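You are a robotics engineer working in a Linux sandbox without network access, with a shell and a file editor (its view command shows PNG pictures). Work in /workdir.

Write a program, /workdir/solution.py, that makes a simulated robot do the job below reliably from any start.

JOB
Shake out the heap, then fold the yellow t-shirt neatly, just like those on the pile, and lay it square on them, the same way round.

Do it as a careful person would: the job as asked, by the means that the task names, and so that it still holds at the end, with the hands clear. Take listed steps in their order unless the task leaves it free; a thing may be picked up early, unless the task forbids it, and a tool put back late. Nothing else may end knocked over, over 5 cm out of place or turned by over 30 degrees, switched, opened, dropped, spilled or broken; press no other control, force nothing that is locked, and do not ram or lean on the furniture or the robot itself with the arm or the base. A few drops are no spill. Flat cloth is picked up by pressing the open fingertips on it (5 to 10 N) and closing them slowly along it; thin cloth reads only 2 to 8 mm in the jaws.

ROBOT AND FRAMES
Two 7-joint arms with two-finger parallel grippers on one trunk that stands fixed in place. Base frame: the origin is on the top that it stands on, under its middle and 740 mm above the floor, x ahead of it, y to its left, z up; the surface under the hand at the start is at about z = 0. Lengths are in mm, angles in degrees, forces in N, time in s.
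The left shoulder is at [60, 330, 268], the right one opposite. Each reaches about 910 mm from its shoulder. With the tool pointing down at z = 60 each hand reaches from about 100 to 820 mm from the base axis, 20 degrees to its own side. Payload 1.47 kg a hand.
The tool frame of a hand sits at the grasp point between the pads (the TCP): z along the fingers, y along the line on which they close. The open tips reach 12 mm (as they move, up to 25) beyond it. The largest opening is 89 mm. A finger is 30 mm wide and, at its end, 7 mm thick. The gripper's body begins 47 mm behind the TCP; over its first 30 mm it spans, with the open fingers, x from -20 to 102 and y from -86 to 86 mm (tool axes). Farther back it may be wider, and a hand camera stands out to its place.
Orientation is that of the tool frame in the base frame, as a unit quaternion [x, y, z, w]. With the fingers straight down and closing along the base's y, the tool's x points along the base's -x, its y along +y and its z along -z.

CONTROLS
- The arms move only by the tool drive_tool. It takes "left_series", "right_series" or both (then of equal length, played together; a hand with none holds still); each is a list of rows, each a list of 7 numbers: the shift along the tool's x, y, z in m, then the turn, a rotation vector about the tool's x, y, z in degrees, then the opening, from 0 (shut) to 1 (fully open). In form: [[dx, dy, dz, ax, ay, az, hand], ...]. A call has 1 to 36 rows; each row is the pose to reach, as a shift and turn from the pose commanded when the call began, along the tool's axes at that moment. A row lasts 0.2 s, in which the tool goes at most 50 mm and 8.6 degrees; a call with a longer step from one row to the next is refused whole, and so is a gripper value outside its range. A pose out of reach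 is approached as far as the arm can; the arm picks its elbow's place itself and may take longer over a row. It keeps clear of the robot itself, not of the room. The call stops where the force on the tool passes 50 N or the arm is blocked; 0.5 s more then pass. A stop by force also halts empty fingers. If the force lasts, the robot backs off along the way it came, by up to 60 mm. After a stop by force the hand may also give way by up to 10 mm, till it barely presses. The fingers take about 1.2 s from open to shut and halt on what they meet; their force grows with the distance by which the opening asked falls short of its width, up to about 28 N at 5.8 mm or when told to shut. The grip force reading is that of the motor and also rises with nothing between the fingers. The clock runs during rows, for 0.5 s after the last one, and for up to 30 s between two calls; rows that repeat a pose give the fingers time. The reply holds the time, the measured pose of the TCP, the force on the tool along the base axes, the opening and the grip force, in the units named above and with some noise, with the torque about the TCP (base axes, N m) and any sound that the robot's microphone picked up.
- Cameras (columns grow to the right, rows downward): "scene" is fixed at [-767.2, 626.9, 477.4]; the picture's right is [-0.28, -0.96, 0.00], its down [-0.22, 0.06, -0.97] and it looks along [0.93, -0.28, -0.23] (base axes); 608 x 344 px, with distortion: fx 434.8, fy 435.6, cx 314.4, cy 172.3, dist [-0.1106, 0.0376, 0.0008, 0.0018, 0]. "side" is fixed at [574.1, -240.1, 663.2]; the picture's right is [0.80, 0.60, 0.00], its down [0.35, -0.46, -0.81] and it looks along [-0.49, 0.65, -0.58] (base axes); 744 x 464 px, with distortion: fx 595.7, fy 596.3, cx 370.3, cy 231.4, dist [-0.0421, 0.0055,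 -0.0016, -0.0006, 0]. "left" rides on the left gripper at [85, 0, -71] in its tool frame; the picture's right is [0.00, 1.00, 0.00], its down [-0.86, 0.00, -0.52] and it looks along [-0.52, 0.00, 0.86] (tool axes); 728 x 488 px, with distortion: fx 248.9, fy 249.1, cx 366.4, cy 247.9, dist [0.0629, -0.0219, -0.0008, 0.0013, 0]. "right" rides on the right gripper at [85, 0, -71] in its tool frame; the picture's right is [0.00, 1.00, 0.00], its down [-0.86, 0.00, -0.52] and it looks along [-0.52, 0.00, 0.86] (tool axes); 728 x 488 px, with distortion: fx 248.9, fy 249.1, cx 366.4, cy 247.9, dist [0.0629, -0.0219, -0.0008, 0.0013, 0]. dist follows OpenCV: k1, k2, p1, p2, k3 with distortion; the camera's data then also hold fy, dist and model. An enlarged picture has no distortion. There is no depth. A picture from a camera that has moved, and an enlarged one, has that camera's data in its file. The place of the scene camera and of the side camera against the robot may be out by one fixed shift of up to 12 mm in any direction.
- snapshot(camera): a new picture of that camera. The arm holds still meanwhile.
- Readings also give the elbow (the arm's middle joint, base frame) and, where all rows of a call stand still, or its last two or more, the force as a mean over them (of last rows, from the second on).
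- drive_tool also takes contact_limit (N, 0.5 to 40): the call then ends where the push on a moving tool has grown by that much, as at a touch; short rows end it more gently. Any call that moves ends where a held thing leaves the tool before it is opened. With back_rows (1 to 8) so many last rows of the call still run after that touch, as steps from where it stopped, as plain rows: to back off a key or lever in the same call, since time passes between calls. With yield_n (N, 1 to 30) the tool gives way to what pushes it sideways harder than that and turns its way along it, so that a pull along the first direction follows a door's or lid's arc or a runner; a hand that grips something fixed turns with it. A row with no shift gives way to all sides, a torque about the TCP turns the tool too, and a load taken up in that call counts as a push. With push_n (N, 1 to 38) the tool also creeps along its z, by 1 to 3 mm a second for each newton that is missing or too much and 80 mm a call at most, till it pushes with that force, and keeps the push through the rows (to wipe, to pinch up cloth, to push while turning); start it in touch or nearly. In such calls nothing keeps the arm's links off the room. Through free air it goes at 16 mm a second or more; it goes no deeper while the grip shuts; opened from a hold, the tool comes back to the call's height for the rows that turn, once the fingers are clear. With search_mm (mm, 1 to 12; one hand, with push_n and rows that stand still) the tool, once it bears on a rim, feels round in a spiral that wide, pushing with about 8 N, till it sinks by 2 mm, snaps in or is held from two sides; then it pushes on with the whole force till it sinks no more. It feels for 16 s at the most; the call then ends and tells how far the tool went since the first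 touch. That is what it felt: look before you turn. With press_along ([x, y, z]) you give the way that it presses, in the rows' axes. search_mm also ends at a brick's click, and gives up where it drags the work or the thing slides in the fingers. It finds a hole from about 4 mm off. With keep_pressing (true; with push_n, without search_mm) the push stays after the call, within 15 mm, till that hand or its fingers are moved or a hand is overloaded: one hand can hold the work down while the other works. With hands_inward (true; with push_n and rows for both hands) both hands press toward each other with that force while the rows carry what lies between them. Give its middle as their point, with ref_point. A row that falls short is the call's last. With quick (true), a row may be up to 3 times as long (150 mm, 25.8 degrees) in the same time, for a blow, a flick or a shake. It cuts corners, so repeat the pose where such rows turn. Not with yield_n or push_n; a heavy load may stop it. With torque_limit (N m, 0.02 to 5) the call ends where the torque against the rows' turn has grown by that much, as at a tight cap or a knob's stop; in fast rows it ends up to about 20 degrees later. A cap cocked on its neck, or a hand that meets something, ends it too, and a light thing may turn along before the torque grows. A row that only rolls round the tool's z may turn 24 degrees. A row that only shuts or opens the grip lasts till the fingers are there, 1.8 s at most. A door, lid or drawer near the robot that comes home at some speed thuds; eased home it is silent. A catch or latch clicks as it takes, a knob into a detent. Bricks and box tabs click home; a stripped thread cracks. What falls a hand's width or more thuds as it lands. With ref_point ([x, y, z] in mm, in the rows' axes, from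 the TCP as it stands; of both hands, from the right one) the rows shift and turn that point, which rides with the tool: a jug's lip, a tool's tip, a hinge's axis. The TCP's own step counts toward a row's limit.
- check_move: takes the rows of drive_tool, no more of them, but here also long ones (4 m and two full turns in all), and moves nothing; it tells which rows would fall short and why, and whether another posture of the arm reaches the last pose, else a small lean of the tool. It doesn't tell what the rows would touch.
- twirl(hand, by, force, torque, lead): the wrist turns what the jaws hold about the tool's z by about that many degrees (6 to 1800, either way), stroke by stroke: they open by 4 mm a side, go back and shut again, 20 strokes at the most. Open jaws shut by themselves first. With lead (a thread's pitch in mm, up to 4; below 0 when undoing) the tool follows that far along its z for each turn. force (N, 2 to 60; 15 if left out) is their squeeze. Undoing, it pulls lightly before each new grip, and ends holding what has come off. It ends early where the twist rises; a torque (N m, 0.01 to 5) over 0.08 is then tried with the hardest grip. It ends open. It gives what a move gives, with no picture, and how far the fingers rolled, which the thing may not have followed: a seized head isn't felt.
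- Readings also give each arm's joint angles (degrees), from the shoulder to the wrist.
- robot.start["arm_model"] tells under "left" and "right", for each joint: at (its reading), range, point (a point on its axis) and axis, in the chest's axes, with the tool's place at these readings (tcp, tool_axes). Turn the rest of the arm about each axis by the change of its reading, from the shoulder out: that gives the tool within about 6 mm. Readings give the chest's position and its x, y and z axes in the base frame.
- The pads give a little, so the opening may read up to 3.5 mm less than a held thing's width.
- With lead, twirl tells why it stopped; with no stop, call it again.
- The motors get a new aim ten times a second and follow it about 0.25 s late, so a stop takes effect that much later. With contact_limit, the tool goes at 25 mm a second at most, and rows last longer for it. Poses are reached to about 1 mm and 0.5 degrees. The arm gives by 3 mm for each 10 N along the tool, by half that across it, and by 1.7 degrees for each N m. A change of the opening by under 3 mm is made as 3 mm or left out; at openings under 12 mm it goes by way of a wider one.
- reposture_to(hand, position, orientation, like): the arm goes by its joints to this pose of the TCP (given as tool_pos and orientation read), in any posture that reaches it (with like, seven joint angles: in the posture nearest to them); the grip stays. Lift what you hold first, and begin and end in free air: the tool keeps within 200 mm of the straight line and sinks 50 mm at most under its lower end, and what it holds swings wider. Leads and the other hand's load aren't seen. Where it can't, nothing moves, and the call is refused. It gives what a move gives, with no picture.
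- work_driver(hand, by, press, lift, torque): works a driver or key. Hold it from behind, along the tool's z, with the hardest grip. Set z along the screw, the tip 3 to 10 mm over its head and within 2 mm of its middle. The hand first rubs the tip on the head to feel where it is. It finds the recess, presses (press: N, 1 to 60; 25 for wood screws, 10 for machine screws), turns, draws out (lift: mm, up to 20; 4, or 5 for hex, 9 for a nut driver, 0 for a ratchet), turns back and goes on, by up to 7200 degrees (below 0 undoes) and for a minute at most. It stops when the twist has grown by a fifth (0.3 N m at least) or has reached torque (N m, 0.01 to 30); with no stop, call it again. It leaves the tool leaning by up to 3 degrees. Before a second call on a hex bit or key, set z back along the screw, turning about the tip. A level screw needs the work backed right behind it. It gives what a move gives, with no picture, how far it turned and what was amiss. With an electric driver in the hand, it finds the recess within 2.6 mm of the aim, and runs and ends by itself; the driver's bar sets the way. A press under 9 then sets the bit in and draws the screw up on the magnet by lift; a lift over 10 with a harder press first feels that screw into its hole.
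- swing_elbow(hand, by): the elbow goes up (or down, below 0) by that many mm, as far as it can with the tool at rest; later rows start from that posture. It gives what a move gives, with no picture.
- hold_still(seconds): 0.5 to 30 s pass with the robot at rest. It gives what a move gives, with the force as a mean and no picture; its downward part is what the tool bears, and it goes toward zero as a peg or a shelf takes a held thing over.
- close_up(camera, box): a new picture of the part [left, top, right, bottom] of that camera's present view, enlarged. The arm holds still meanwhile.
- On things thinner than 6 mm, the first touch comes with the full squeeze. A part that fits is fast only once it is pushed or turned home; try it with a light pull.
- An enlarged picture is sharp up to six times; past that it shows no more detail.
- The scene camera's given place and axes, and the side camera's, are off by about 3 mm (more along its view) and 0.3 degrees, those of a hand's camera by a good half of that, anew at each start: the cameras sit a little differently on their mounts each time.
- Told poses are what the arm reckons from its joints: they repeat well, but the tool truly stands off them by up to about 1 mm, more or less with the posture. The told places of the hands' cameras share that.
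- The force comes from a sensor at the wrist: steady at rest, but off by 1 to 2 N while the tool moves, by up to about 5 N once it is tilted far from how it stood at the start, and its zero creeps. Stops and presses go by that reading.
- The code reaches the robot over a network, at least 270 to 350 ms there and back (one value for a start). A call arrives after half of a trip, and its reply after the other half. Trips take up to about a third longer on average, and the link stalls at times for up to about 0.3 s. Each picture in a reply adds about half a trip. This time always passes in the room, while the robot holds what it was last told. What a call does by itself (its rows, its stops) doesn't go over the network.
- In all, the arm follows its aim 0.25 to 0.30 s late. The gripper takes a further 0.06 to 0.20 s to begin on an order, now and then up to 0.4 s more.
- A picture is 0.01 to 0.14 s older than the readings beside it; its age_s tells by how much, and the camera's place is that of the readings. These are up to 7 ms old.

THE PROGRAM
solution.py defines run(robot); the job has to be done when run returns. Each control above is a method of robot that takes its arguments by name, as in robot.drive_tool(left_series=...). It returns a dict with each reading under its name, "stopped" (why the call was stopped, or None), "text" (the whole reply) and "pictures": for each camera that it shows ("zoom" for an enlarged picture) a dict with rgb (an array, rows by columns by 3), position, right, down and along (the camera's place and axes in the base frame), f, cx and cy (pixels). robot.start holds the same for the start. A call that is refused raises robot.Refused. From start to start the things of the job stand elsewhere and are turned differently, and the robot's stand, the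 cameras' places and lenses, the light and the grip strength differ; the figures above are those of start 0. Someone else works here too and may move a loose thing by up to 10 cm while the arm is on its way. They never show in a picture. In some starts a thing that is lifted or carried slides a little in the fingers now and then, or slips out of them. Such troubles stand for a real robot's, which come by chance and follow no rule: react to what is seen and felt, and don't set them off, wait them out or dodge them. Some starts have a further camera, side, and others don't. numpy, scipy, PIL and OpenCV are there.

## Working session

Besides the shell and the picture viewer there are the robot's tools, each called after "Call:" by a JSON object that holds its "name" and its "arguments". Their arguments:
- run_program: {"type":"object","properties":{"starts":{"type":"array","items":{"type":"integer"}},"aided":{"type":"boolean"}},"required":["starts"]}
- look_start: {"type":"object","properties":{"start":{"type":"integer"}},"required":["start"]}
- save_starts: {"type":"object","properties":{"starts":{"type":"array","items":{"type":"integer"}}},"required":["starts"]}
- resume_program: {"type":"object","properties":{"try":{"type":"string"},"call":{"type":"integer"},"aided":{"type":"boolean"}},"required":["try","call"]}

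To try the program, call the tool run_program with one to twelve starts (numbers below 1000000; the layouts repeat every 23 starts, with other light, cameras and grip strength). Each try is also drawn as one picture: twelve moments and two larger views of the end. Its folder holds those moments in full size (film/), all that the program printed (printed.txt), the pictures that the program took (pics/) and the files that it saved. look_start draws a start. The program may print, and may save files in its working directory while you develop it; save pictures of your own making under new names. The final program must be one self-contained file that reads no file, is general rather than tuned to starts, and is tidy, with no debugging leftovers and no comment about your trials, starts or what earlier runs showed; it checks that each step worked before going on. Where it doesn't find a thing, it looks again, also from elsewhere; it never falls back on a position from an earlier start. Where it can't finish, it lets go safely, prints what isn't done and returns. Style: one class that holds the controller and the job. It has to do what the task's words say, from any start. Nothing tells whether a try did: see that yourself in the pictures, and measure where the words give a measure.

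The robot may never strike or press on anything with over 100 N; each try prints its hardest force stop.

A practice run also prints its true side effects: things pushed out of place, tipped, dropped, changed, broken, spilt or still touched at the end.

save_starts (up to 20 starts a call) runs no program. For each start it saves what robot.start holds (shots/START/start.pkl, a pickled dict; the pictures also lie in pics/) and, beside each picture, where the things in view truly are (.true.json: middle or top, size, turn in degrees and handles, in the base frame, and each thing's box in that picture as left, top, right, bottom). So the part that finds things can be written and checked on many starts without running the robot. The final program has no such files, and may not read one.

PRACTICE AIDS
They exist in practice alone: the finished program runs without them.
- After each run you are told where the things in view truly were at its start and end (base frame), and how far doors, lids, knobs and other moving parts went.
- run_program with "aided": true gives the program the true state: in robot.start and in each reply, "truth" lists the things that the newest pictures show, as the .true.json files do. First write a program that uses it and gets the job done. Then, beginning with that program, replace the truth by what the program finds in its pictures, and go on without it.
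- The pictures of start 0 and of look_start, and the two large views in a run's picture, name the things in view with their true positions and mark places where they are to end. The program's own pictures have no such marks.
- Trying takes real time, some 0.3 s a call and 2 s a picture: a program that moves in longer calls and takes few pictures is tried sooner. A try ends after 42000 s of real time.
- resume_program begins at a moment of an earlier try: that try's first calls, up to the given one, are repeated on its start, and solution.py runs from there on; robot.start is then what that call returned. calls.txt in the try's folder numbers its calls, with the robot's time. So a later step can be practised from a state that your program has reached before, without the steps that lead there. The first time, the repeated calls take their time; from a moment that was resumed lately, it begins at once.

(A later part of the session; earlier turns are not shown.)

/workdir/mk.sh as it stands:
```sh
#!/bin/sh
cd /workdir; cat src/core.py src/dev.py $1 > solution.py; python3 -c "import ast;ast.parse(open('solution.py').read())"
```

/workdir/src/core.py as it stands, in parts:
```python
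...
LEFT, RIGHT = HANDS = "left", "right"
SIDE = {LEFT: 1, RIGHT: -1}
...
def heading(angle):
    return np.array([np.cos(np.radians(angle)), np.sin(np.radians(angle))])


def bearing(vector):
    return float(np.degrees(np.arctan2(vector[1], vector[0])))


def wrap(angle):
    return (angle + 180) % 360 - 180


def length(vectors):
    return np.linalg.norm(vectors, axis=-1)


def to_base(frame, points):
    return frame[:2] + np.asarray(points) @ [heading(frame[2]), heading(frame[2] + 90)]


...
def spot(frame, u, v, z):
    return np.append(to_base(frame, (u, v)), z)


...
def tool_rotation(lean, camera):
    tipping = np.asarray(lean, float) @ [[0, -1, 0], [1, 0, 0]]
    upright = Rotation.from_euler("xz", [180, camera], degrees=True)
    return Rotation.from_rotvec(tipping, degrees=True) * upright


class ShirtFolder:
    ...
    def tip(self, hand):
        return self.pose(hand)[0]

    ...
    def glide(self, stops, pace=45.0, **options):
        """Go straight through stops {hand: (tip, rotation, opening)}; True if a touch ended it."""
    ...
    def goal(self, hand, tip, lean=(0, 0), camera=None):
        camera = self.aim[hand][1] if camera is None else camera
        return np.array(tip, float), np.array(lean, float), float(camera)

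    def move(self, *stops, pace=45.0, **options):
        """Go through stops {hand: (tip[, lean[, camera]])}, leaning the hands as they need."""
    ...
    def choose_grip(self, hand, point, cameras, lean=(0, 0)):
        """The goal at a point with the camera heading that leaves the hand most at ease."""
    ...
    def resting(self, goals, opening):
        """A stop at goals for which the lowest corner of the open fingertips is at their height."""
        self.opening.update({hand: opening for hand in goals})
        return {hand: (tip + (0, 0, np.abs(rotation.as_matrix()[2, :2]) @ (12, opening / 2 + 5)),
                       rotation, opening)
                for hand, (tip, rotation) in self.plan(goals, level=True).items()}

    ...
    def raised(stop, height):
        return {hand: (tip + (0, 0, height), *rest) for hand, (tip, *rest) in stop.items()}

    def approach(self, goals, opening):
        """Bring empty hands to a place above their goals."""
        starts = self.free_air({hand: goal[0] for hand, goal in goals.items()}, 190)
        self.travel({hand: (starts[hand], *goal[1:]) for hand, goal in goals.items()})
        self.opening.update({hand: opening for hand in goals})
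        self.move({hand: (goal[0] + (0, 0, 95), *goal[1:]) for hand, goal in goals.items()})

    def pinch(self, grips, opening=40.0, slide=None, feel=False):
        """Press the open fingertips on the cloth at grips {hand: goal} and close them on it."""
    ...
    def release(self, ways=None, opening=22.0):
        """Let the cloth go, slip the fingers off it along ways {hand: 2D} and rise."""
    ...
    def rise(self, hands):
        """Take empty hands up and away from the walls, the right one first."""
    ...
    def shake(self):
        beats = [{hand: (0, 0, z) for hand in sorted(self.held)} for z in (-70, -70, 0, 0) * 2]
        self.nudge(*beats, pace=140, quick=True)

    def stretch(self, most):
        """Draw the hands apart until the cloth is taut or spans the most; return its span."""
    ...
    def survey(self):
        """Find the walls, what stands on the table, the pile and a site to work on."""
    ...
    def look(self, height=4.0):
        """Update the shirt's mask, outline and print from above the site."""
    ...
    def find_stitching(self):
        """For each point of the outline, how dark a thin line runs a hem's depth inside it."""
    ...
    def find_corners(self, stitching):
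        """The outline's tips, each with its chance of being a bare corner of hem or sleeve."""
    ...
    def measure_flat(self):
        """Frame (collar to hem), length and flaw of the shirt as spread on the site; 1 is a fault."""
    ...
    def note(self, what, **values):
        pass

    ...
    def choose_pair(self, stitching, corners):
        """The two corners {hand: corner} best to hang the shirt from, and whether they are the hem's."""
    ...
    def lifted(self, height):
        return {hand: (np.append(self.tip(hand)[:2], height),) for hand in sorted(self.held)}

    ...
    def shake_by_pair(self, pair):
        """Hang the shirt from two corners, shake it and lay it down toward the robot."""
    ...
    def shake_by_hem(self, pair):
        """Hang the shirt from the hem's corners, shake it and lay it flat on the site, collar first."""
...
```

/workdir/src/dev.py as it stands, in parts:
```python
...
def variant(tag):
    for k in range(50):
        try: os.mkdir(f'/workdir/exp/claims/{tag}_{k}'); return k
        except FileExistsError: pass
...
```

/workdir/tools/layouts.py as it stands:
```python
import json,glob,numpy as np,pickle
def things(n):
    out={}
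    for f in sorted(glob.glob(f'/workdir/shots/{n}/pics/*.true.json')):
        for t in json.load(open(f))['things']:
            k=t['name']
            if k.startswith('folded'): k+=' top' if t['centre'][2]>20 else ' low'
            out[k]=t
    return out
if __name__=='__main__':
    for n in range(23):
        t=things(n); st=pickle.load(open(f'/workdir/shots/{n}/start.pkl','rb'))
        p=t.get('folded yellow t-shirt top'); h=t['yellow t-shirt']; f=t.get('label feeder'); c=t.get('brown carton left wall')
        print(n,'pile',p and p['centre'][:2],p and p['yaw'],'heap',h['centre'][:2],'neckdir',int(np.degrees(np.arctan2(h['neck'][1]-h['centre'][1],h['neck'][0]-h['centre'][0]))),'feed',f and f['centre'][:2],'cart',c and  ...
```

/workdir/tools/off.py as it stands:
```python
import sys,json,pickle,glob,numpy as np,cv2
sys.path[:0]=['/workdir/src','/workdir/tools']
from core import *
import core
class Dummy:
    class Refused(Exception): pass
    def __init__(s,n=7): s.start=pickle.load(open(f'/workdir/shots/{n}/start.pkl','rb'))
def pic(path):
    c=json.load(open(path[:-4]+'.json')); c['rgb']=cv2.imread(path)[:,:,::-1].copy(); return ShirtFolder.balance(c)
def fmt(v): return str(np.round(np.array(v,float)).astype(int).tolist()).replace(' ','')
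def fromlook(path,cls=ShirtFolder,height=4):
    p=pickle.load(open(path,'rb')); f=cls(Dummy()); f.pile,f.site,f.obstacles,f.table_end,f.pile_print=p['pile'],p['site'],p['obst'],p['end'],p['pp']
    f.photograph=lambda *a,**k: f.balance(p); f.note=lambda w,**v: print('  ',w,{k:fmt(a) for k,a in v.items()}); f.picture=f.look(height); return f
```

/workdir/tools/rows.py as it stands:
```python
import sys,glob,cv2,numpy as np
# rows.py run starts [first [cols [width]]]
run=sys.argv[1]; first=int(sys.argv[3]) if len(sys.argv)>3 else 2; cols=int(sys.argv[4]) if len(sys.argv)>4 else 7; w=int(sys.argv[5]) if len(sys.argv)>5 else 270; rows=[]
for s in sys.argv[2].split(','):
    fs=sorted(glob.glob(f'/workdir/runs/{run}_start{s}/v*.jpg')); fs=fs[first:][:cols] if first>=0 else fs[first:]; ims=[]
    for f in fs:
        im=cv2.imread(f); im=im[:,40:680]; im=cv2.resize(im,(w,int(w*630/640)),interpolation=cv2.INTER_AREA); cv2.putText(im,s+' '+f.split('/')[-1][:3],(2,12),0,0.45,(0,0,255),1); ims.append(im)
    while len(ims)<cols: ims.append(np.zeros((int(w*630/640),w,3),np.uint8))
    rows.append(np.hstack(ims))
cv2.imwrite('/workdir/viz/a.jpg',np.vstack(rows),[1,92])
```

View /workdir/viz/a.jpg

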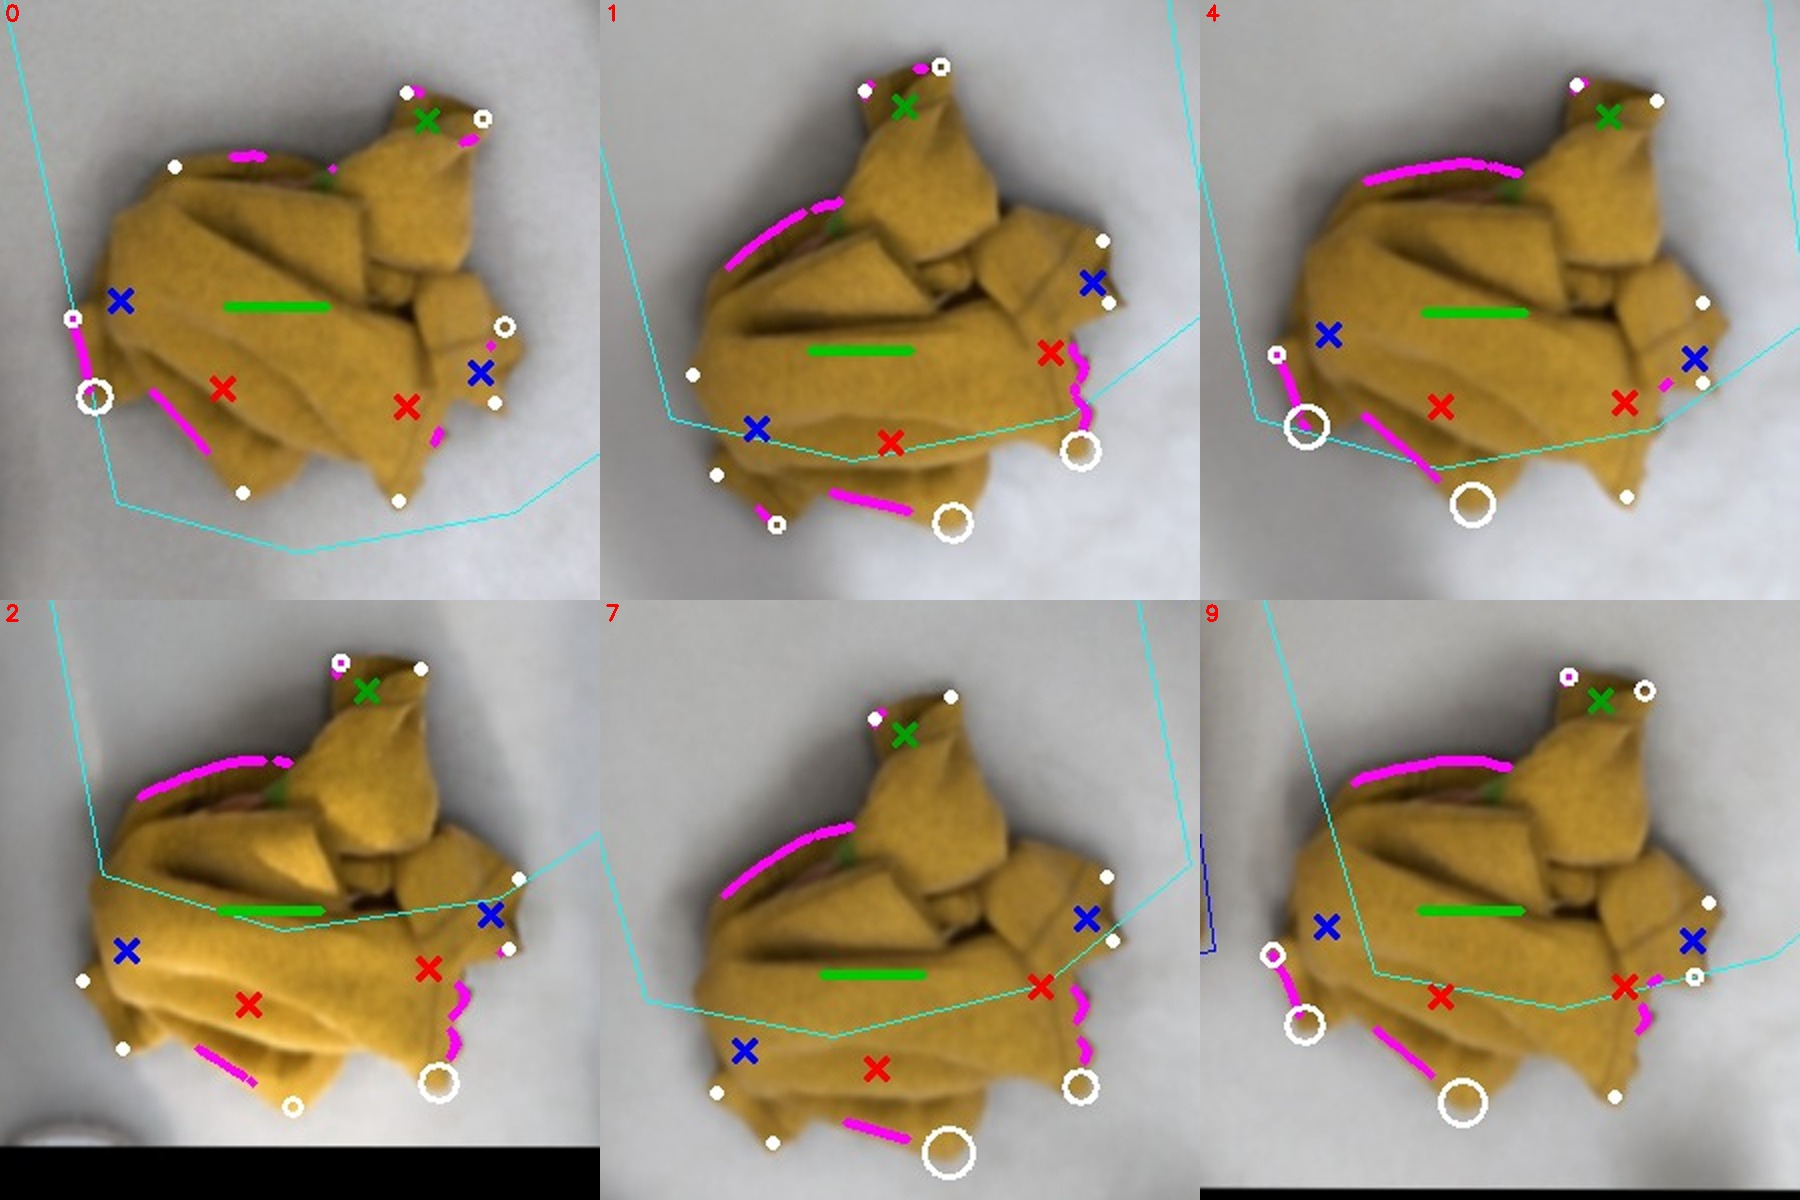

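```bash
cd /workdir && python3 tools/rows.py 042 9,4,5,14,1,19 2 8 240
```

```text
(no output)
```

View /workdir/viz/a.jpg

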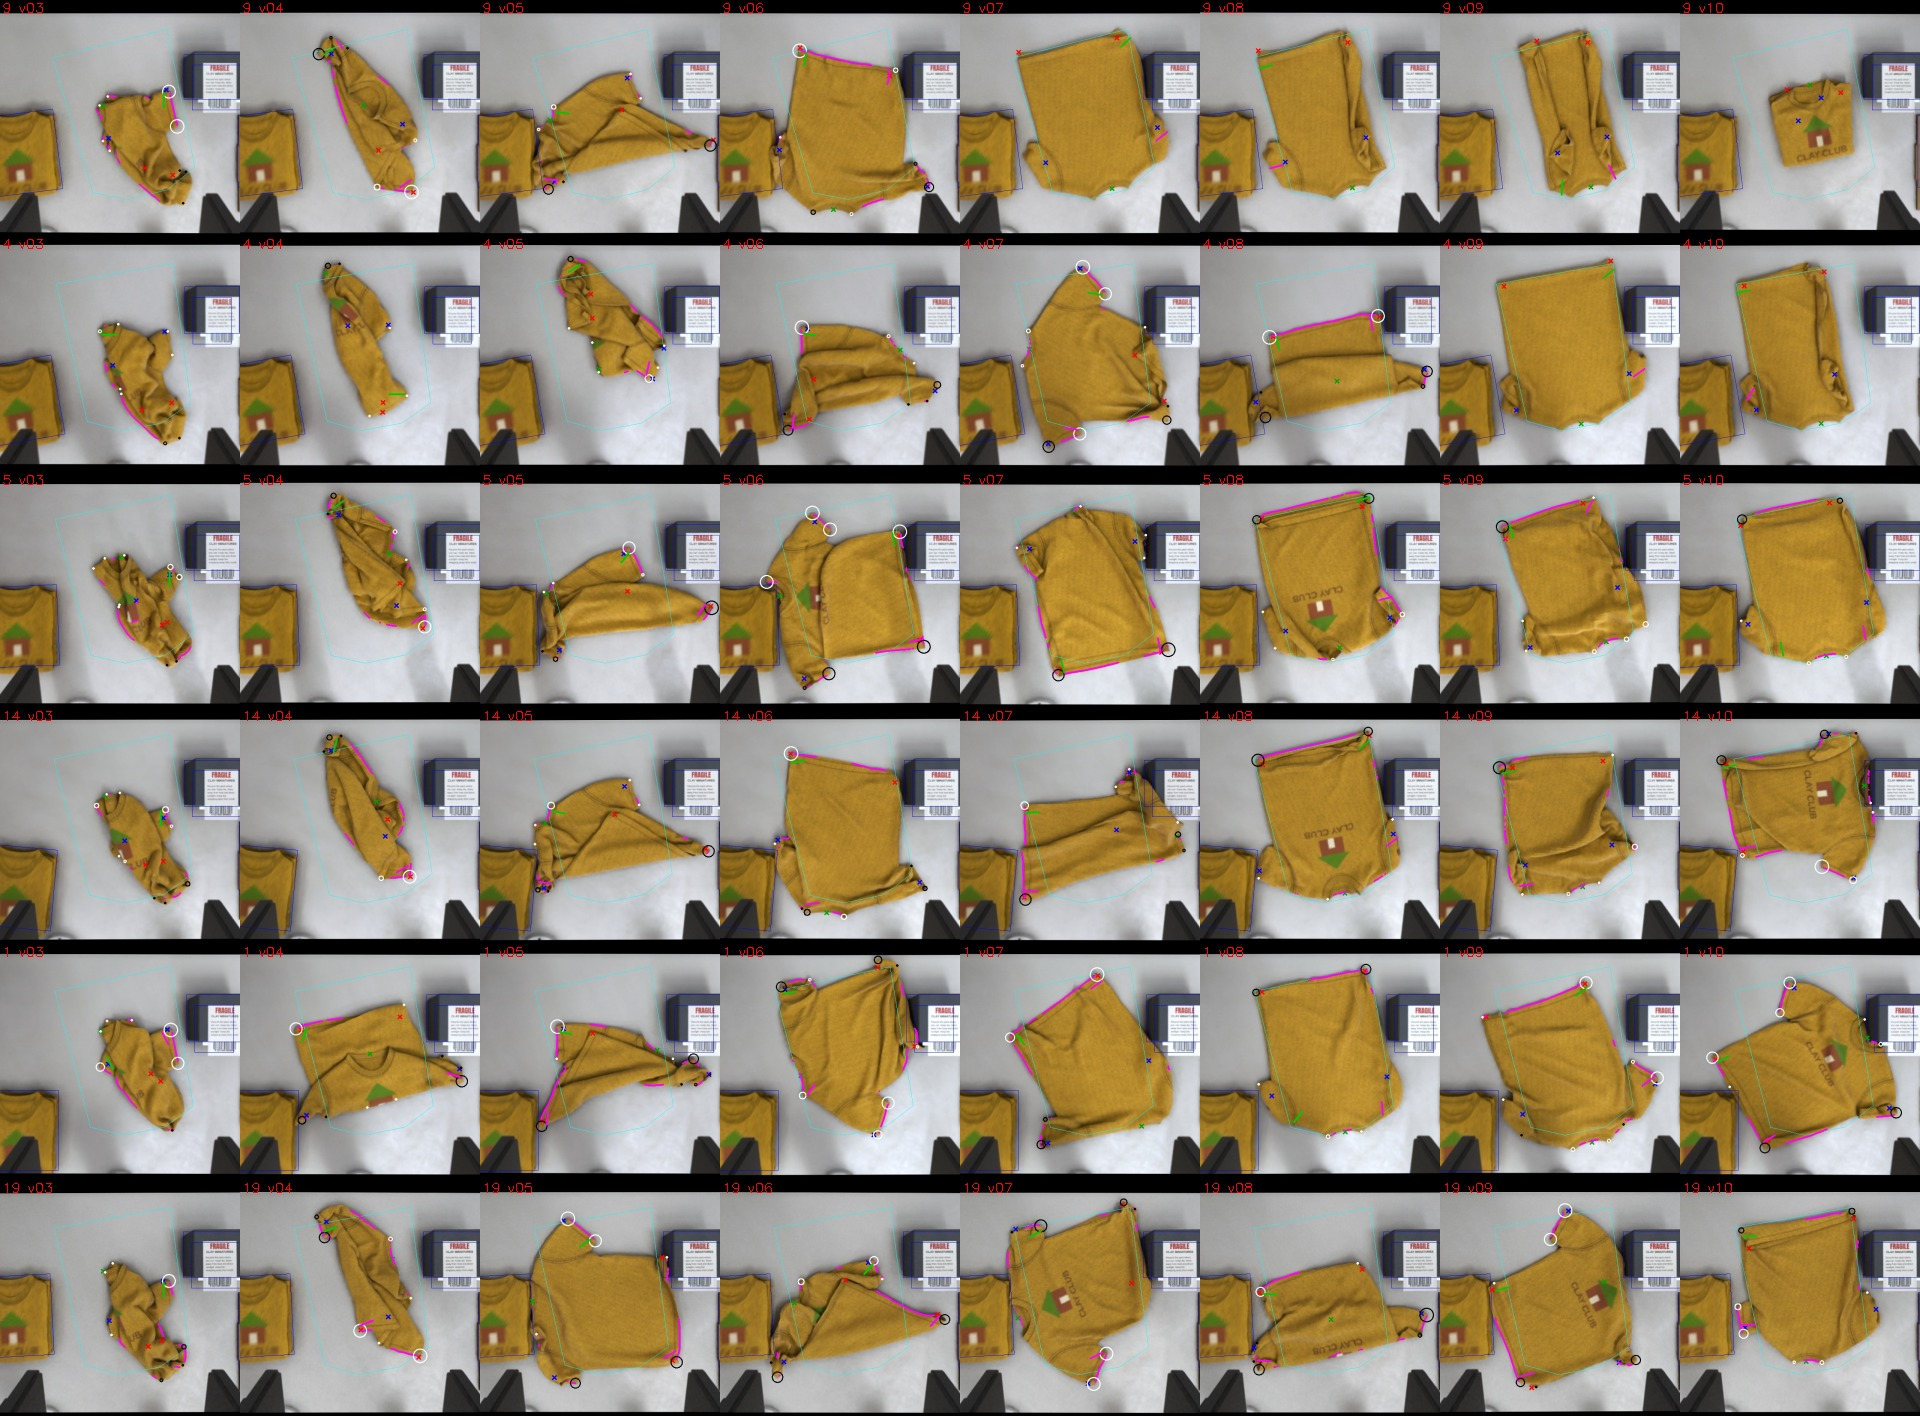

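```bash
cd /workdir && cp src/core.py exp/core_v4.py && cat > src/t2.py <<'E'
def true_shirt(d):
    t=d.state.get('truth'); t=t.get('things',[]) if isinstance(t,dict) else t
    return [x for x in t if x['name']=='yellow t-shirt'][0]
def heap_frame(d):
    x=true_shirt(d); own=np.array(x['own_corners'])[:,:2]; neck=np.array(x['neck'][:2])
    P=np.array([(-66,6),(-21,-74),(14,-95),(-59,73),(102,0)],float); Q=np.vstack([own,neck])
    p,q=(P-P.mean(0))@(1,1j),(Q-Q.mean(0))@(1,1j); a=np.degrees(np.angle((q*p.conj()).sum()))
    f=np.array([0,0,a]); f[:2]=Q.mean(0)-to_base(f,P.mean(0)); d.note('heap',f=f,err=length(to_base(f,P)-Q)); return f
def step(d):
    d.look(); d.measure_flat(); st=d.find_stitching(); co=d.find_corners(st); pair,hem=d.choose_pair(st,co); d.note('corners',corners=co,pair=pair,hem=hem,stitching=st); return pair,hem
def C(p): return SimpleNamespace(point=np.array(p[:2]),grip=np.append(p[:2],0),chance=0.5)
def true_hem(d):
    own=np.array(true_shirt(d)['own_corners'])[:,:2]; a,b=own[:2]; m=own[2:].mean(0)
    if length(a-b)<170: return
    if abs(wrap(bearing(a-b)-75))>90: a,b=b,a
    g=lambda p,q:p+17*heading(bearing(q-p))+17*heading(bearing(m-(p+q)/2))
    d.shake_by_hem({LEFT:C(g(a,b)),RIGHT:C(g(b,a))}); step(d)
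def twist(d,f,press):
    p=spot(f,-5,-5,0); g=d.goal(LEFT,p,(0,0),85)
    if press:
        d.approach({LEFT:g},80); stop=d.raised(d.resting({LEFT:g},80),7); d.glide([stop],pace=30,contact_limit=4)
        t=d.tip(LEFT); d.glide([{LEFT:(t,tool_rotation((0,0),c),80)} for c in (85,25,-35,-95)],push_n=5); d.aim[LEFT]=(np.zeros(2),-95.)
        d.rise([LEFT])
    else:
        d.pinch({LEFT:g},opening=80,feel=True); t=d.tip(LEFT)+(0,0,15)
        d.move({LEFT:(t,(0,0),85)},{LEFT:(t,(0,0),-95)},{LEFT:(t-(0,0,8),(0,0),-95)}); d.release(opening=60)
def lobes(d,f):
    """two hem lobes, one after the other"""
    A,B=spot(f,-93,-12,0),spot(f,-55,-80,0); l,r=(A,B) if A[1]>B[1] else (B,A); way=heading(bearing(l-r))
    cam=75+wrap(bearing(l-r)-75)
    d.pinch({LEFT:d.choose_grip(LEFT,l,(cam,),25*-way)},opening=36,feel=True)
    d.move({LEFT:(d.tip(LEFT)+(0,0,12),)},{LEFT:(np.append(l[:2]+60*way,25),-30*way,cam)})
    d.pinch({RIGHT:d.choose_grip(RIGHT,r,(cam,cam-45,cam-90),15*way)},opening=36,feel=True)
    turn=wrap(d.site[2]+90-cam); cams={h:min(d.aim[h][1]+turn,d.site[2]+90) for h in HANDS}; span=140
    def across(u,z,lean=0): return {h:(spot(d.site,u,SIDE[h]*span/2,z),lean*heading(d.site[2]),cams[h]) for h in HANDS}
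    d.move(d.lifted(70),across(170,310),across(70,480,-10)); span=d.stretch(270); d.shake()
    d.move(across(-15,425,-20),across(20,370,-15),across(350,62),pace=35); d.move(across(393,10,10),pace=20)
    d.last_held=[(d.tip(h)[:2],0.3) for h in HANDS]; d.release({h:heading(d.site[2]) for h in HANDS})
def single(d,f,a,b,away,cam0=90):
    d.pinch({LEFT:d.goal(LEFT,spot(f,a,b,0),(0,0),f[2]+cam0)},opening=40,feel=True); cam=d.site[2]+cam0-180; S=d.site
    if away:
        d.move(d.lifted(200),{LEFT:(spot(S,70,-60,520),(0,0),cam)}); d.shake()
        d.move({LEFT:(spot(S,-15,-60,440),)},{LEFT:(spot(S,40,-20,370),)},{LEFT:(spot(S,390,0,15),)}); d.last_held=[(d.tip(LEFT)[:2],.3)]; d.release({LEFT:heading(S[2])})
    else:
        d.move(d.lifted(200),{LEFT:(spot(S,330,20,500),(0,0),cam)}); d.shake()
        d.move({LEFT:(spot(S,410,20,450),)},{LEFT:(spot(S,400,20,400),)},{LEFT:(spot(S,10,-20,20),)}); d.last_held=[(d.tip(LEFT)[:2],0)]; d.release({LEFT:-heading(S[2])})
def script(d):
    v=variant('043')%6; d.note('variant',v=v); d.survey(); d.look(); f=heap_frame(d)
    if v==0: twist(d,f,False); d.look(); lobes(d,heap_frame(d))
    if v==1:
        twist(d,f,True); d.look(); f=heap_frame(d); A,B=spot(f,-88,72,0),spot(f,22,-82,0); l,r=(A,B) if abs(wrap(bearing(A-B)-75))<90 else (B,A)
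        d.shake_by_pair({LEFT:C(l),RIGHT:C(r)})
    if v==2: single(d,f,104,0,False)
    if v==3: single(d,f,-93,-12,True)
    if v==4: lobes(d,f)
    if v==5: single(d,f,-30,-78,True)
    step(d); true_hem(d)
E
./mk.sh src/t2.py; cat tools/fake.py | head -60
```

```text
import sys,time; sys.path.insert(0,'/workdir/tools')
from off import *
from layouts import things
class Fake(Dummy):
    def __init__(s,n):
        super().__init__(n); s.st={k:v for k,v in s.start.items() if k!='pictures'}; s.time=0
    def reposture_to(s,hand,position,orientation,like):
        s.st=dict(s.st); s.st[hand+'_tool_pos']=position; s.st[hand+'_orientation']=orientation; s.st['stopped']=None; s.hook('repo',like); return s.st
    def hold_still(s,seconds): return s.st
    def drive_tool(s,quick=False,**k):
        s.st=dict(s.st); s.st['stopped']=None
        st0=dict(s.st); n=len(k.get('left_series',k.get('right_series'))); assert n<=36
        for i in range(n):
            for h in HANDS:
                if h+'_series' not in k: continue
                row=np.array(k[h+'_series'][i]); prev=np.array(k[h+'_series'][i-1]) if i else np.zeros(7); m=3 if quick else 1
                assert length(row[:3]-prev[:3])<=0.05*m and np.degrees((Rotation.from_rotvec(prev[3:6],degrees=True).inv()*Rotation.from_rotvec(row[3:6],degrees=True)).magnitude())<=8.6*m
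                r=Rotation.from_quat(st0[h+'_orientation'])
                s.st[h+'_tool_pos']=(st0[h+'_tool_pos']+r.apply(row[:3]*1000)).tolist(); s.st[h+'_orientation']=(r*Rotation.from_rotvec(row[3:6],degrees=True)).as_quat().tolist(); s.st[h+'_gripper_width']=max(4,row[6]*89)
            s.time+=0.2; s.hook('push' if 'push_n' in k else 'row',None)
        s.time+=0.9
        return s.st
FLAT=[(0,52),(14,0),(0,-52),(35,-135),(70,-185),(160,-178),(150,-146),(415,-157),(415,157),(150,146),(160,178),(70,185),(35,135)]
def dense(P):
    P=np.array(P,float); return np.concatenate([np.linspace(a,b,int(length(a-b))+2) for a,b in zip(P,np.roll(P,-1,0))])
def setup(n):
    r=Fake(n); f=ShirtFolder(r); t=things(n); p=t['folded yellow t-shirt top']; fy=t['label feeder']['centre'][1]
    f.table_end=np.array([719,fy+645.]); f.pile=(np.array([*p['centre'][:2],p['yaw']+90]),np.array([108,90.]),36); f.pile_print=f.pile[0]
    f.obstacles=[(np.array([526,fy-20,0.]),np.array([60,80.]),78),(np.array([498,fy-20,0.]),np.array([60,58.]),78),(np.array([327,fy-260,0.]),np.array([97,170.]),8)]
    f.site=f.choose_site(); f.follow_pile=lambda *a,**k:None; f.find_dragged_hem=lambda fr:250
    def photo(x,y,box=None):
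        f.park(RIGHT); f.travel({LEFT:f.goal(LEFT,(x-62,y,380),(12,0),0)})
    f.photograph=photo
    return r,f,t
def shape(f,P,frame=None):
    f.outline=np.round(to_base(f.site if frame is None else frame,dense(P))).astype(np.int32); f.shirt=f.paint(f.outline)
def trial(n,only=None,verbose=False):
    r,f,t=setup(n); rec=[]
    def hook(kind,like):
        f.state=r.st; S={h:f.spheres(h,*f.pose(h)) for h in HANDS}; row={'kind':kind}
        for h in HANDS:
            c,reach=S[h]; tip,rot=f.pose(h); z=rot.apply([0,0,1]); q=f.posture(h,tip,rot)
            own=(length(c[0,FINGERS:HAND_PARTS,None]-c[0,None,-4:])-RADII[-4:]-RADII[FINGERS:HAND_PARTS,None]).min()
            row[h]=dict(tip=tip,lean=np.degrees(np.arccos(min(1,-z[2]))),to=bearing(z),side=np.degrees(np.arcsin(abs(rot.apply([0,1,0])[2]))),room=f.room_gaps(c).min(),own=own,reach=reach[0],j6=q[5],j7=abs(q[6]))
        row['apart']=(length(S[LEFT][0][0][:,None]-S[RIGHT][0][0])-RADII-RADII[:,None]).min(); rec.append(row)
    r.hook=hook; print(n,'site',fmt(f.site),'pile',fmt(f.pile[0]))
    hem=lambda u,w:{h:to_base(f.site,(u,SIDE[h]*w)) for h in HANDS}
    c=np.array([*t['yellow t-shirt']['centre'][:2],0]); strip=[(0,52),(14,0),(0,-52),(20,-93),(415,-93),(415,93),(20,93)]
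    pk=np.append(to_base(f.site,(230,0)),f.site[2])
    from types import SimpleNamespace as NS
    def pair(a,b):
        a,b=to_base(f.site,a),to_base(f.site,b); d=(a-b)/length(a-b)
        return {LEFT:NS(point=a,grip=np.append(a-20*d,0),chance=1),RIGHT:NS(point=b,grip=np.append(b+20*d,0),chance=1)}
    acts=[('heap',[(90,90),(-90,90),(-90,-90),(90,-90)],c,lambda:f.shake_heap(f.heap_middle())),('tip',FLAT,None,lambda:f.shake_by_corner(pair((380,20),(0,0))[LEFT])),('diag',FLAT,None,lambda:f.shake_by_pair(pair((440,55),(-20,-60)))),
     ('slv',FLAT,None,lambda:f.shake_by_pair(pair((10,170),(300,-20)))),('hemL',FLAT,None,lambda:f.shake_by_hem(pair((320,160),(10,160)))),('hemR',FLAT,None,lambda:f.shake_by_hem(pair((320,-160),(10,-160)))),('hemN',FLAT,None,lambda:f.shake_by_hem(pair((0,157),(0,-157)))),('hem',FLAT,None,lambda:f.shake_by_hem(pair((415,157),(415,-157)))),('turn',FLAT,None,lambda:f.turn_over(f.site,415)),
     ('right',FLAT,None,lambda:f.fold_side(f.site,415,-1,94)),('left',FLAT,None,lambda:f.fold_side(f.site,415,1,94)),('half',strip,None,lambda:f.fold_in_half(f.site,415,224)),
     ('stack',[(112,94),(112,-94),(-112,-94),(-112,94)],pk,lambda:f.stack(pk,np.array([112,94.])))]
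    for name,P,fr,act in acts:
        if only and name not in only: continue
        f.photograph(485,f.site[1]+40); rec.clear(); shape(f,P,fr); t0=time.time(); T=r.time; err=''
```

Call:
{"name": "run_program", "arguments": {"starts": [0,1,4,10,2,5,7,14,3,9,12,19], "aided": true}}

```text
start 0: the program ran to its end; ended at 58 s after 25 calls; force stops 0; side effects: none; picture: runs/043_start0/film.png
truly, at the start (base frame, mm): yellow t-shirt middle [343.0, 320.0, 28.0], its own corners (two of the hem, then the upper outer ends) [[292.0, 362.0, 2.0], [283.0, 270.0, 2.0], [300.0, 233.0, 1.0], [336.0, 413.0, 1.0]], the middle of its top edge [426.0, 260.0, 2.0], 21% lying open; address label middle [495.0, 90.0, 75.0], turned -90.0 degrees; folded yellow t-shirt middle [235.0, 574.0, 31.0], turned -82.0 degrees; label feeder middle [521.0, 90.0, 38.0], turned -90.0 degrees; brown carton left top flap middle [382.0, -75.0, 8.0], turned to 0.0 degrees (shut 90.0, open 0.0); folded yellow t-shirt middle [241.0, 579.0, 10.0], turned -82.0 degrees; brown carton left wall middle [295.0, -75.0, 8.0], turned to 2.0 degrees (shut 90.0, open 0.0); brown carton front top flap middle [386.0, -105.0, 2.0], turned to 0.0 degrees (shut 90.0, open 0.0); brown carton middle [295.0, -105.0, 2.0], turned -90.0 degrees; brown carton left bottom flap middle [208.0, -75.0, 8.0], turned to 0.0 degrees (shut 90.0, open 0.0); brown carton front bottom flap middle [204.0, -105.0, 2.0], turned to 0.0 degrees (shut 90.0, open 0.0)
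truly, at the end (base frame, mm): yellow t-shirt middle [459.0, 268.0, 22.0], its own corners (two of the hem, then the upper outer ends) [[550.0, 368.0, 4.0], [572.0, 335.0, 12.0], [306.0, 244.0, 3.0], [355.0, 318.0, 1.0]], the middle of its top edge [357.0, 202.0, 2.0], 29% lying open; brown carton back top flap middle [386.0, -265.0, 11.0], turned to 0.0 degrees (shut 90.0, open 0.0); brown carton back wall middle [295.0, -265.0, 11.0], turned to 178.0 degrees (shut 90.0, open 0.0); brown carton back bottom flap middle [204.0, -265.0, 11.0], turned to 0.0 degrees (shut 90.0, open 0.0); brown carton right bottom flap middle [207.0, -295.0, 5.0], turned to -0.0 degrees (shut 90.0, open 0.0); brown carton front top flap middle [386.0, -105.0, 2.0], turned to 0.0 degrees (shut 90.0, open 0.0); brown carton middle [295.0, -105.0, 2.0], turned -90.0 degrees; brown carton left top flap middle [382.0, -75.0, 8.0], turned to 0.0 degrees (shut 90.0, open 0.0); brown carton left wall middle [295.0, -75.0, 8.0], turned to 2.0 degrees (shut 90.0, open 0.0); brown carton front bottom flap middle [204.0, -105.0, 2.0], turned to 0.0 degrees (shut 90.0, open 0.0); address label middle [495.0, 90.0, 75.0], turned -90.0 degrees; brown carton left bottom flap middle [208.0, -75.0, 8.0], turned to 0.0 degrees (shut 90.0, open 0.0); label feeder middle [521.0, 90.0, 38.0], turned -90.0 degrees
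truly, parts that move: brown carton left top flap turns from 90 (shut) to 0 (open) degrees: 0 at the start, 0 to 0 on the way, 0 at the end; brown carton left wall turns from 90 (shut) to 0 (open) degrees: 2 at the start, 2 to 2 on the way, 2 at the end; brown carton front top flap turns from 90 (shut) to 0 (open) degrees: 0 at the start, 0 to 0 on the way, 0 at the end; brown carton left bottom flap turns from 90 (shut) to 0 (open) degrees: 0 at the start, 0 to 0 on the way, 0 at the end; brown carton front bottom flap turns from 90 (shut) to 0 (open) degrees: 0 at the start, 0 to 0 on the way, 0 at the end; brown carton back top flap turns from 90 (shut) to 0 (open) degrees: 0 at the start, 0 to 0 on the way, 0 at the end; brown carton back wall turns from 90 (shut) to 0 (open) degrees: 178 at the start, 178 to 178 on the way, 178 at the end; brown carton back bottom flap turns from 90 (shut) to 0 (open) degrees: 0 at the start, 0 to 0 on the way, 0 at the end

start 1: the program ran to its end; ended at 103 s after 43 calls; force stops 0; side effects: none; picture: runs/043_start1/film.png
truly, at the start (base frame, mm): yellow t-shirt middle [294.0, 294.0, 28.0], its own corners (two of the hem, then the upper outer ends) [[228.0, 300.0, 2.0], [273.0, 220.0, 2.0], [308.0, 199.0, 1.0], [235.0, 367.0, 1.0]], the middle of its top edge [396.0, 293.0, 2.0], 20% lying open; address label middle [495.0, 90.0, 75.0], turned -90.0 degrees; label feeder middle [521.0, 90.0, 38.0], turned -90.0 degrees; brown carton left top flap middle [382.0, -75.0, 8.0], turned to 0.0 degrees (shut 90.0, open 0.0); folded yellow t-shirt middle [231.0, 581.0, 31.0], turned -90.0 degrees; brown carton left wall middle [295.0, -75.0, 8.0], turned to 2.0 degrees (shut 90.0, open 0.0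); brown carton front top flap middle [386.0, -105.0, 2.0], turned to 0.0 degrees (shut 90.0, open 0.0); folded yellow t-shirt middle [237.0, 579.0, 10.0], turned -90.0 degrees; brown carton middle [295.0, -105.0, 2.0], turned -90.0 degrees; brown carton left bottom flap middle [208.0, -75.0, 8.0], turned to 0.0 degrees (shut 90.0, open 0.0); brown carton front bottom flap middle [204.0, -105.0, 2.0], turned to 0.0 degrees (shut 90.0, open 0.0); brown carton back top flap middle [386.0, -265.0, 11.0], turned to 0.0 degrees (shut 90.0, open 0.0); brown carton back wall middle [295.0, -265.0, 11.0], turned to 178.0 degrees (shut 90.0, open 0.0)
truly, at the end (base frame, mm): yellow t-shirt middle [470.0, 393.0, 13.0], its own corners (two of the hem, then the upper outer ends) [[486.0, 481.0, 10.0], [620.0, 239.0, 11.0], [419.0, 257.0, 1.0], [341.0, 495.0, 6.0]], the middle of its top edge [328.0, 390.0, 2.0], 49% lying open; brown carton back top flap middle [386.0, -265.0, 11.0], turned to 0.0 degrees (shut 90.0, open 0.0); brown carton back wall middle [295.0, -265.0, 11.0], turned to 178.0 degrees (shut 90.0, open 0.0); brown carton back bottom flap middle [204.0, -265.0, 11.0], turned to 0.0 degrees (shut 90.0, open 0.0); brown carton front top flap middle [386.0, -105.0, 2.0], turned to 0.0 degrees (shut 90.0, open 0.0); brown carton middle [295.0, -105.0, 2.0], turned -90.0 degrees; brown carton left top flap middle [382.0, -75.0, 8.0], turned to 0.0 degrees (shut 90.0, open 0.0); brown carton left wall middle [295.0, -75.0, 8.0], turned to 2.0 degrees (shut 90.0, open 0.0); brown carton front bottom flap middle [204.0, -105.0, 2.0], turned to 0.0 degrees (shut 90.0, open 0.0); address label middle [495.0, 90.0, 75.0], turned -90.0 degrees; brown carton left bottom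 flap middle [208.0, -75.0, 8.0], turned to 0.0 degrees (shut 90.0, open 0.0); label feeder middle [521.0, 90.0, 38.0], turned -90.0 degrees
truly, parts that move: brown carton left top flap turns from 90 (shut) to 0 (open) degrees: 0 at the start, 0 to 0 on the way, 0 at the end; brown carton left wall turns from 90 (shut) to 0 (open) degrees: 2 at the start, 2 to 2 on the way, 2 at the end; brown carton front top flap turns from 90 (shut) to 0 (open) degrees: 0 at the start, 0 to 0 on the way, 0 at the end; brown carton left bottom flap turns from 90 (shut) to 0 (open) degrees: 0 at the start, 0 to 0 on the way, 0 at the end; brown carton front bottom flap turns from 90 (shut) to 0 (open) degrees: 0 at the start, 0 to 0 on the way, 0 at the end; brown carton back top flap turns from 90 (shut) to 0 (open) degrees: 0 at the start, 0 to 0 on the way, 0 at the end; brown carton back wall turns from 90 (shut) to 0 (open) degrees: 178 at the start, 178 to 178 on the way, 178 at the end; brown carton back bottom flap turns from 90 (shut) to 0 (open) degrees: 0 at the start, 0 to 0 on the way, 0 at the end

start 4: the program ran to its end; ended at 98 s after 43 calls; force stops 0; side effects: none; picture: runs/043_start4/film.png
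truly, at the start (base frame, mm): yellow t-shirt middle [296.0, 288.0, 28.0], its own corners (two of the hem, then the upper outer ends) [[241.0, 323.0, 2.0], [243.0, 231.0, 2.0], [265.0, 196.0, 1.0], [277.0, 379.0, 1.0]], the middle of its top edge [386.0, 239.0, 2.0], 20% lying open; address label middle [495.0, 90.0, 75.0], turned -90.0 degrees; label feeder middle [521.0, 90.0, 38.0], turned -90.0 degrees; folded yellow t-shirt middle [289.0, 577.0, 31.0], turned -80.0 degrees; folded yellow t-shirt middle [295.0, 582.0, 10.0], turned -80.0 degrees; brown carton left top flap middle [382.0, -75.0, 8.0], turned to 0.0 degrees (shut 90.0, open 0.0); brown carton front top flap middle [386.0, -105.0, 2.0], turned to 0.0 degrees (shut 90.0, open 0.0); brown carton left wall middle [295.0, -75.0, 8.0], turned to 2.0 degrees (shut 90.0, open 0.0); brown carton middle [295.0, -105.0, 2.0], turned -90.0 degrees; brown carton left bottom flap middle [208.0, -75.0, 8.0], turned to 0.0 degrees (shut 90.0, open 0.0); brown carton back top flap middle [386.0, -265.0, 11.0], turned to 0.0 degrees (shut 90.0, open 0.0); brown carton front bottom flap middle [204.0, -105.0, 2.0], turned to 0.0 degrees (shut 90.0, open 0.0)
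truly, at the end (base frame, mm): yellow t-shirt middle [485.0, 306.0, 9.0], its own corners (two of the hem, then the upper outer ends) [[581.0, 398.0, 13.0], [651.0, 253.0, 35.0], [632.0, 240.0, 9.0], [251.0, 394.0, 6.0]], the middle of its top edge [395.0, 177.0, 8.0], 63% lying open; brown carton back top flap middle [386.0, -265.0, 11.0], turned to 0.0 degrees (shut 90.0, open 0.0); brown carton back wall middle [295.0, -265.0, 11.0], turned to 178.0 degrees (shut 90.0, open 0.0); brown carton back bottom flap middle [204.0, -265.0, 11.0], turned to 0.0 degrees (shut 90.0, open 0.0); brown carton front top flap middle [386.0, -105.0, 2.0], turned to 0.0 degrees (shut 90.0, open 0.0); brown carton middle [295.0, -105.0, 2.0], turned -90.0 degrees; brown carton left top flap middle [382.0, -75.0, 8.0], turned to 0.0 degrees (shut 90.0, open 0.0); brown carton left wall middle [295.0, -75.0, 8.0], turned to 2.0 degrees (shut 90.0, open 0.0); brown carton front bottom flap middle [204.0, -105.0, 2.0], turned to 0.0 degrees (shut 90.0, open 0.0); address label middle [495.0, 90.0, 75.0], turned -90.0 degrees; brown carton left bottom flap middle [208.0, -75.0, 8.0], turned to 0.0 degrees (shut 90.0, open 0.0); label feeder middle [521.0, 90.0, 38.0], turned -90.0 degrees
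truly, parts that move: brown carton left top flap turns from 90 (shut) to 0 (open) degrees: 0 at the start, 0 to 0 on the way, 0 at the end; brown carton front top flap turns from 90 (shut) to 0 (open) degrees: 0 at the start, 0 to 0 on the way, 0 at the end; brown carton left wall turns from 90 (shut) to 0 (open) degrees: 2 at the start, 2 to 2 on the way, 2 at the end; brown carton left bottom flap turns from 90 (shut) to 0 (open) degrees: 0 at the start, 0 to 0 on the way, 0 at the end; brown carton back top flap turns from 90 (shut) to 0 (open) degrees: 0 at the start, 0 to 0 on the way, 0 at the end; brown carton front bottom flap turns from 90 (shut) to 0 (open) degrees: 0 at the start, 0 to 0 on the way, 0 at the end; brown carton back wall turns from 90 (shut) to 0 (open) degrees: 178 at the start, 178 to 178 on the way, 178 at the end; brown carton back bottom flap turns from 90 (shut) to 0 (open) degrees: 0 at the start, 0 to 0 on the way, 0 at the end

start 10: the program ran to its end; ended at 78 s after 37 calls; force stops 0; side effects: cs shirt is still touched; picture: runs/043_start10/film.png
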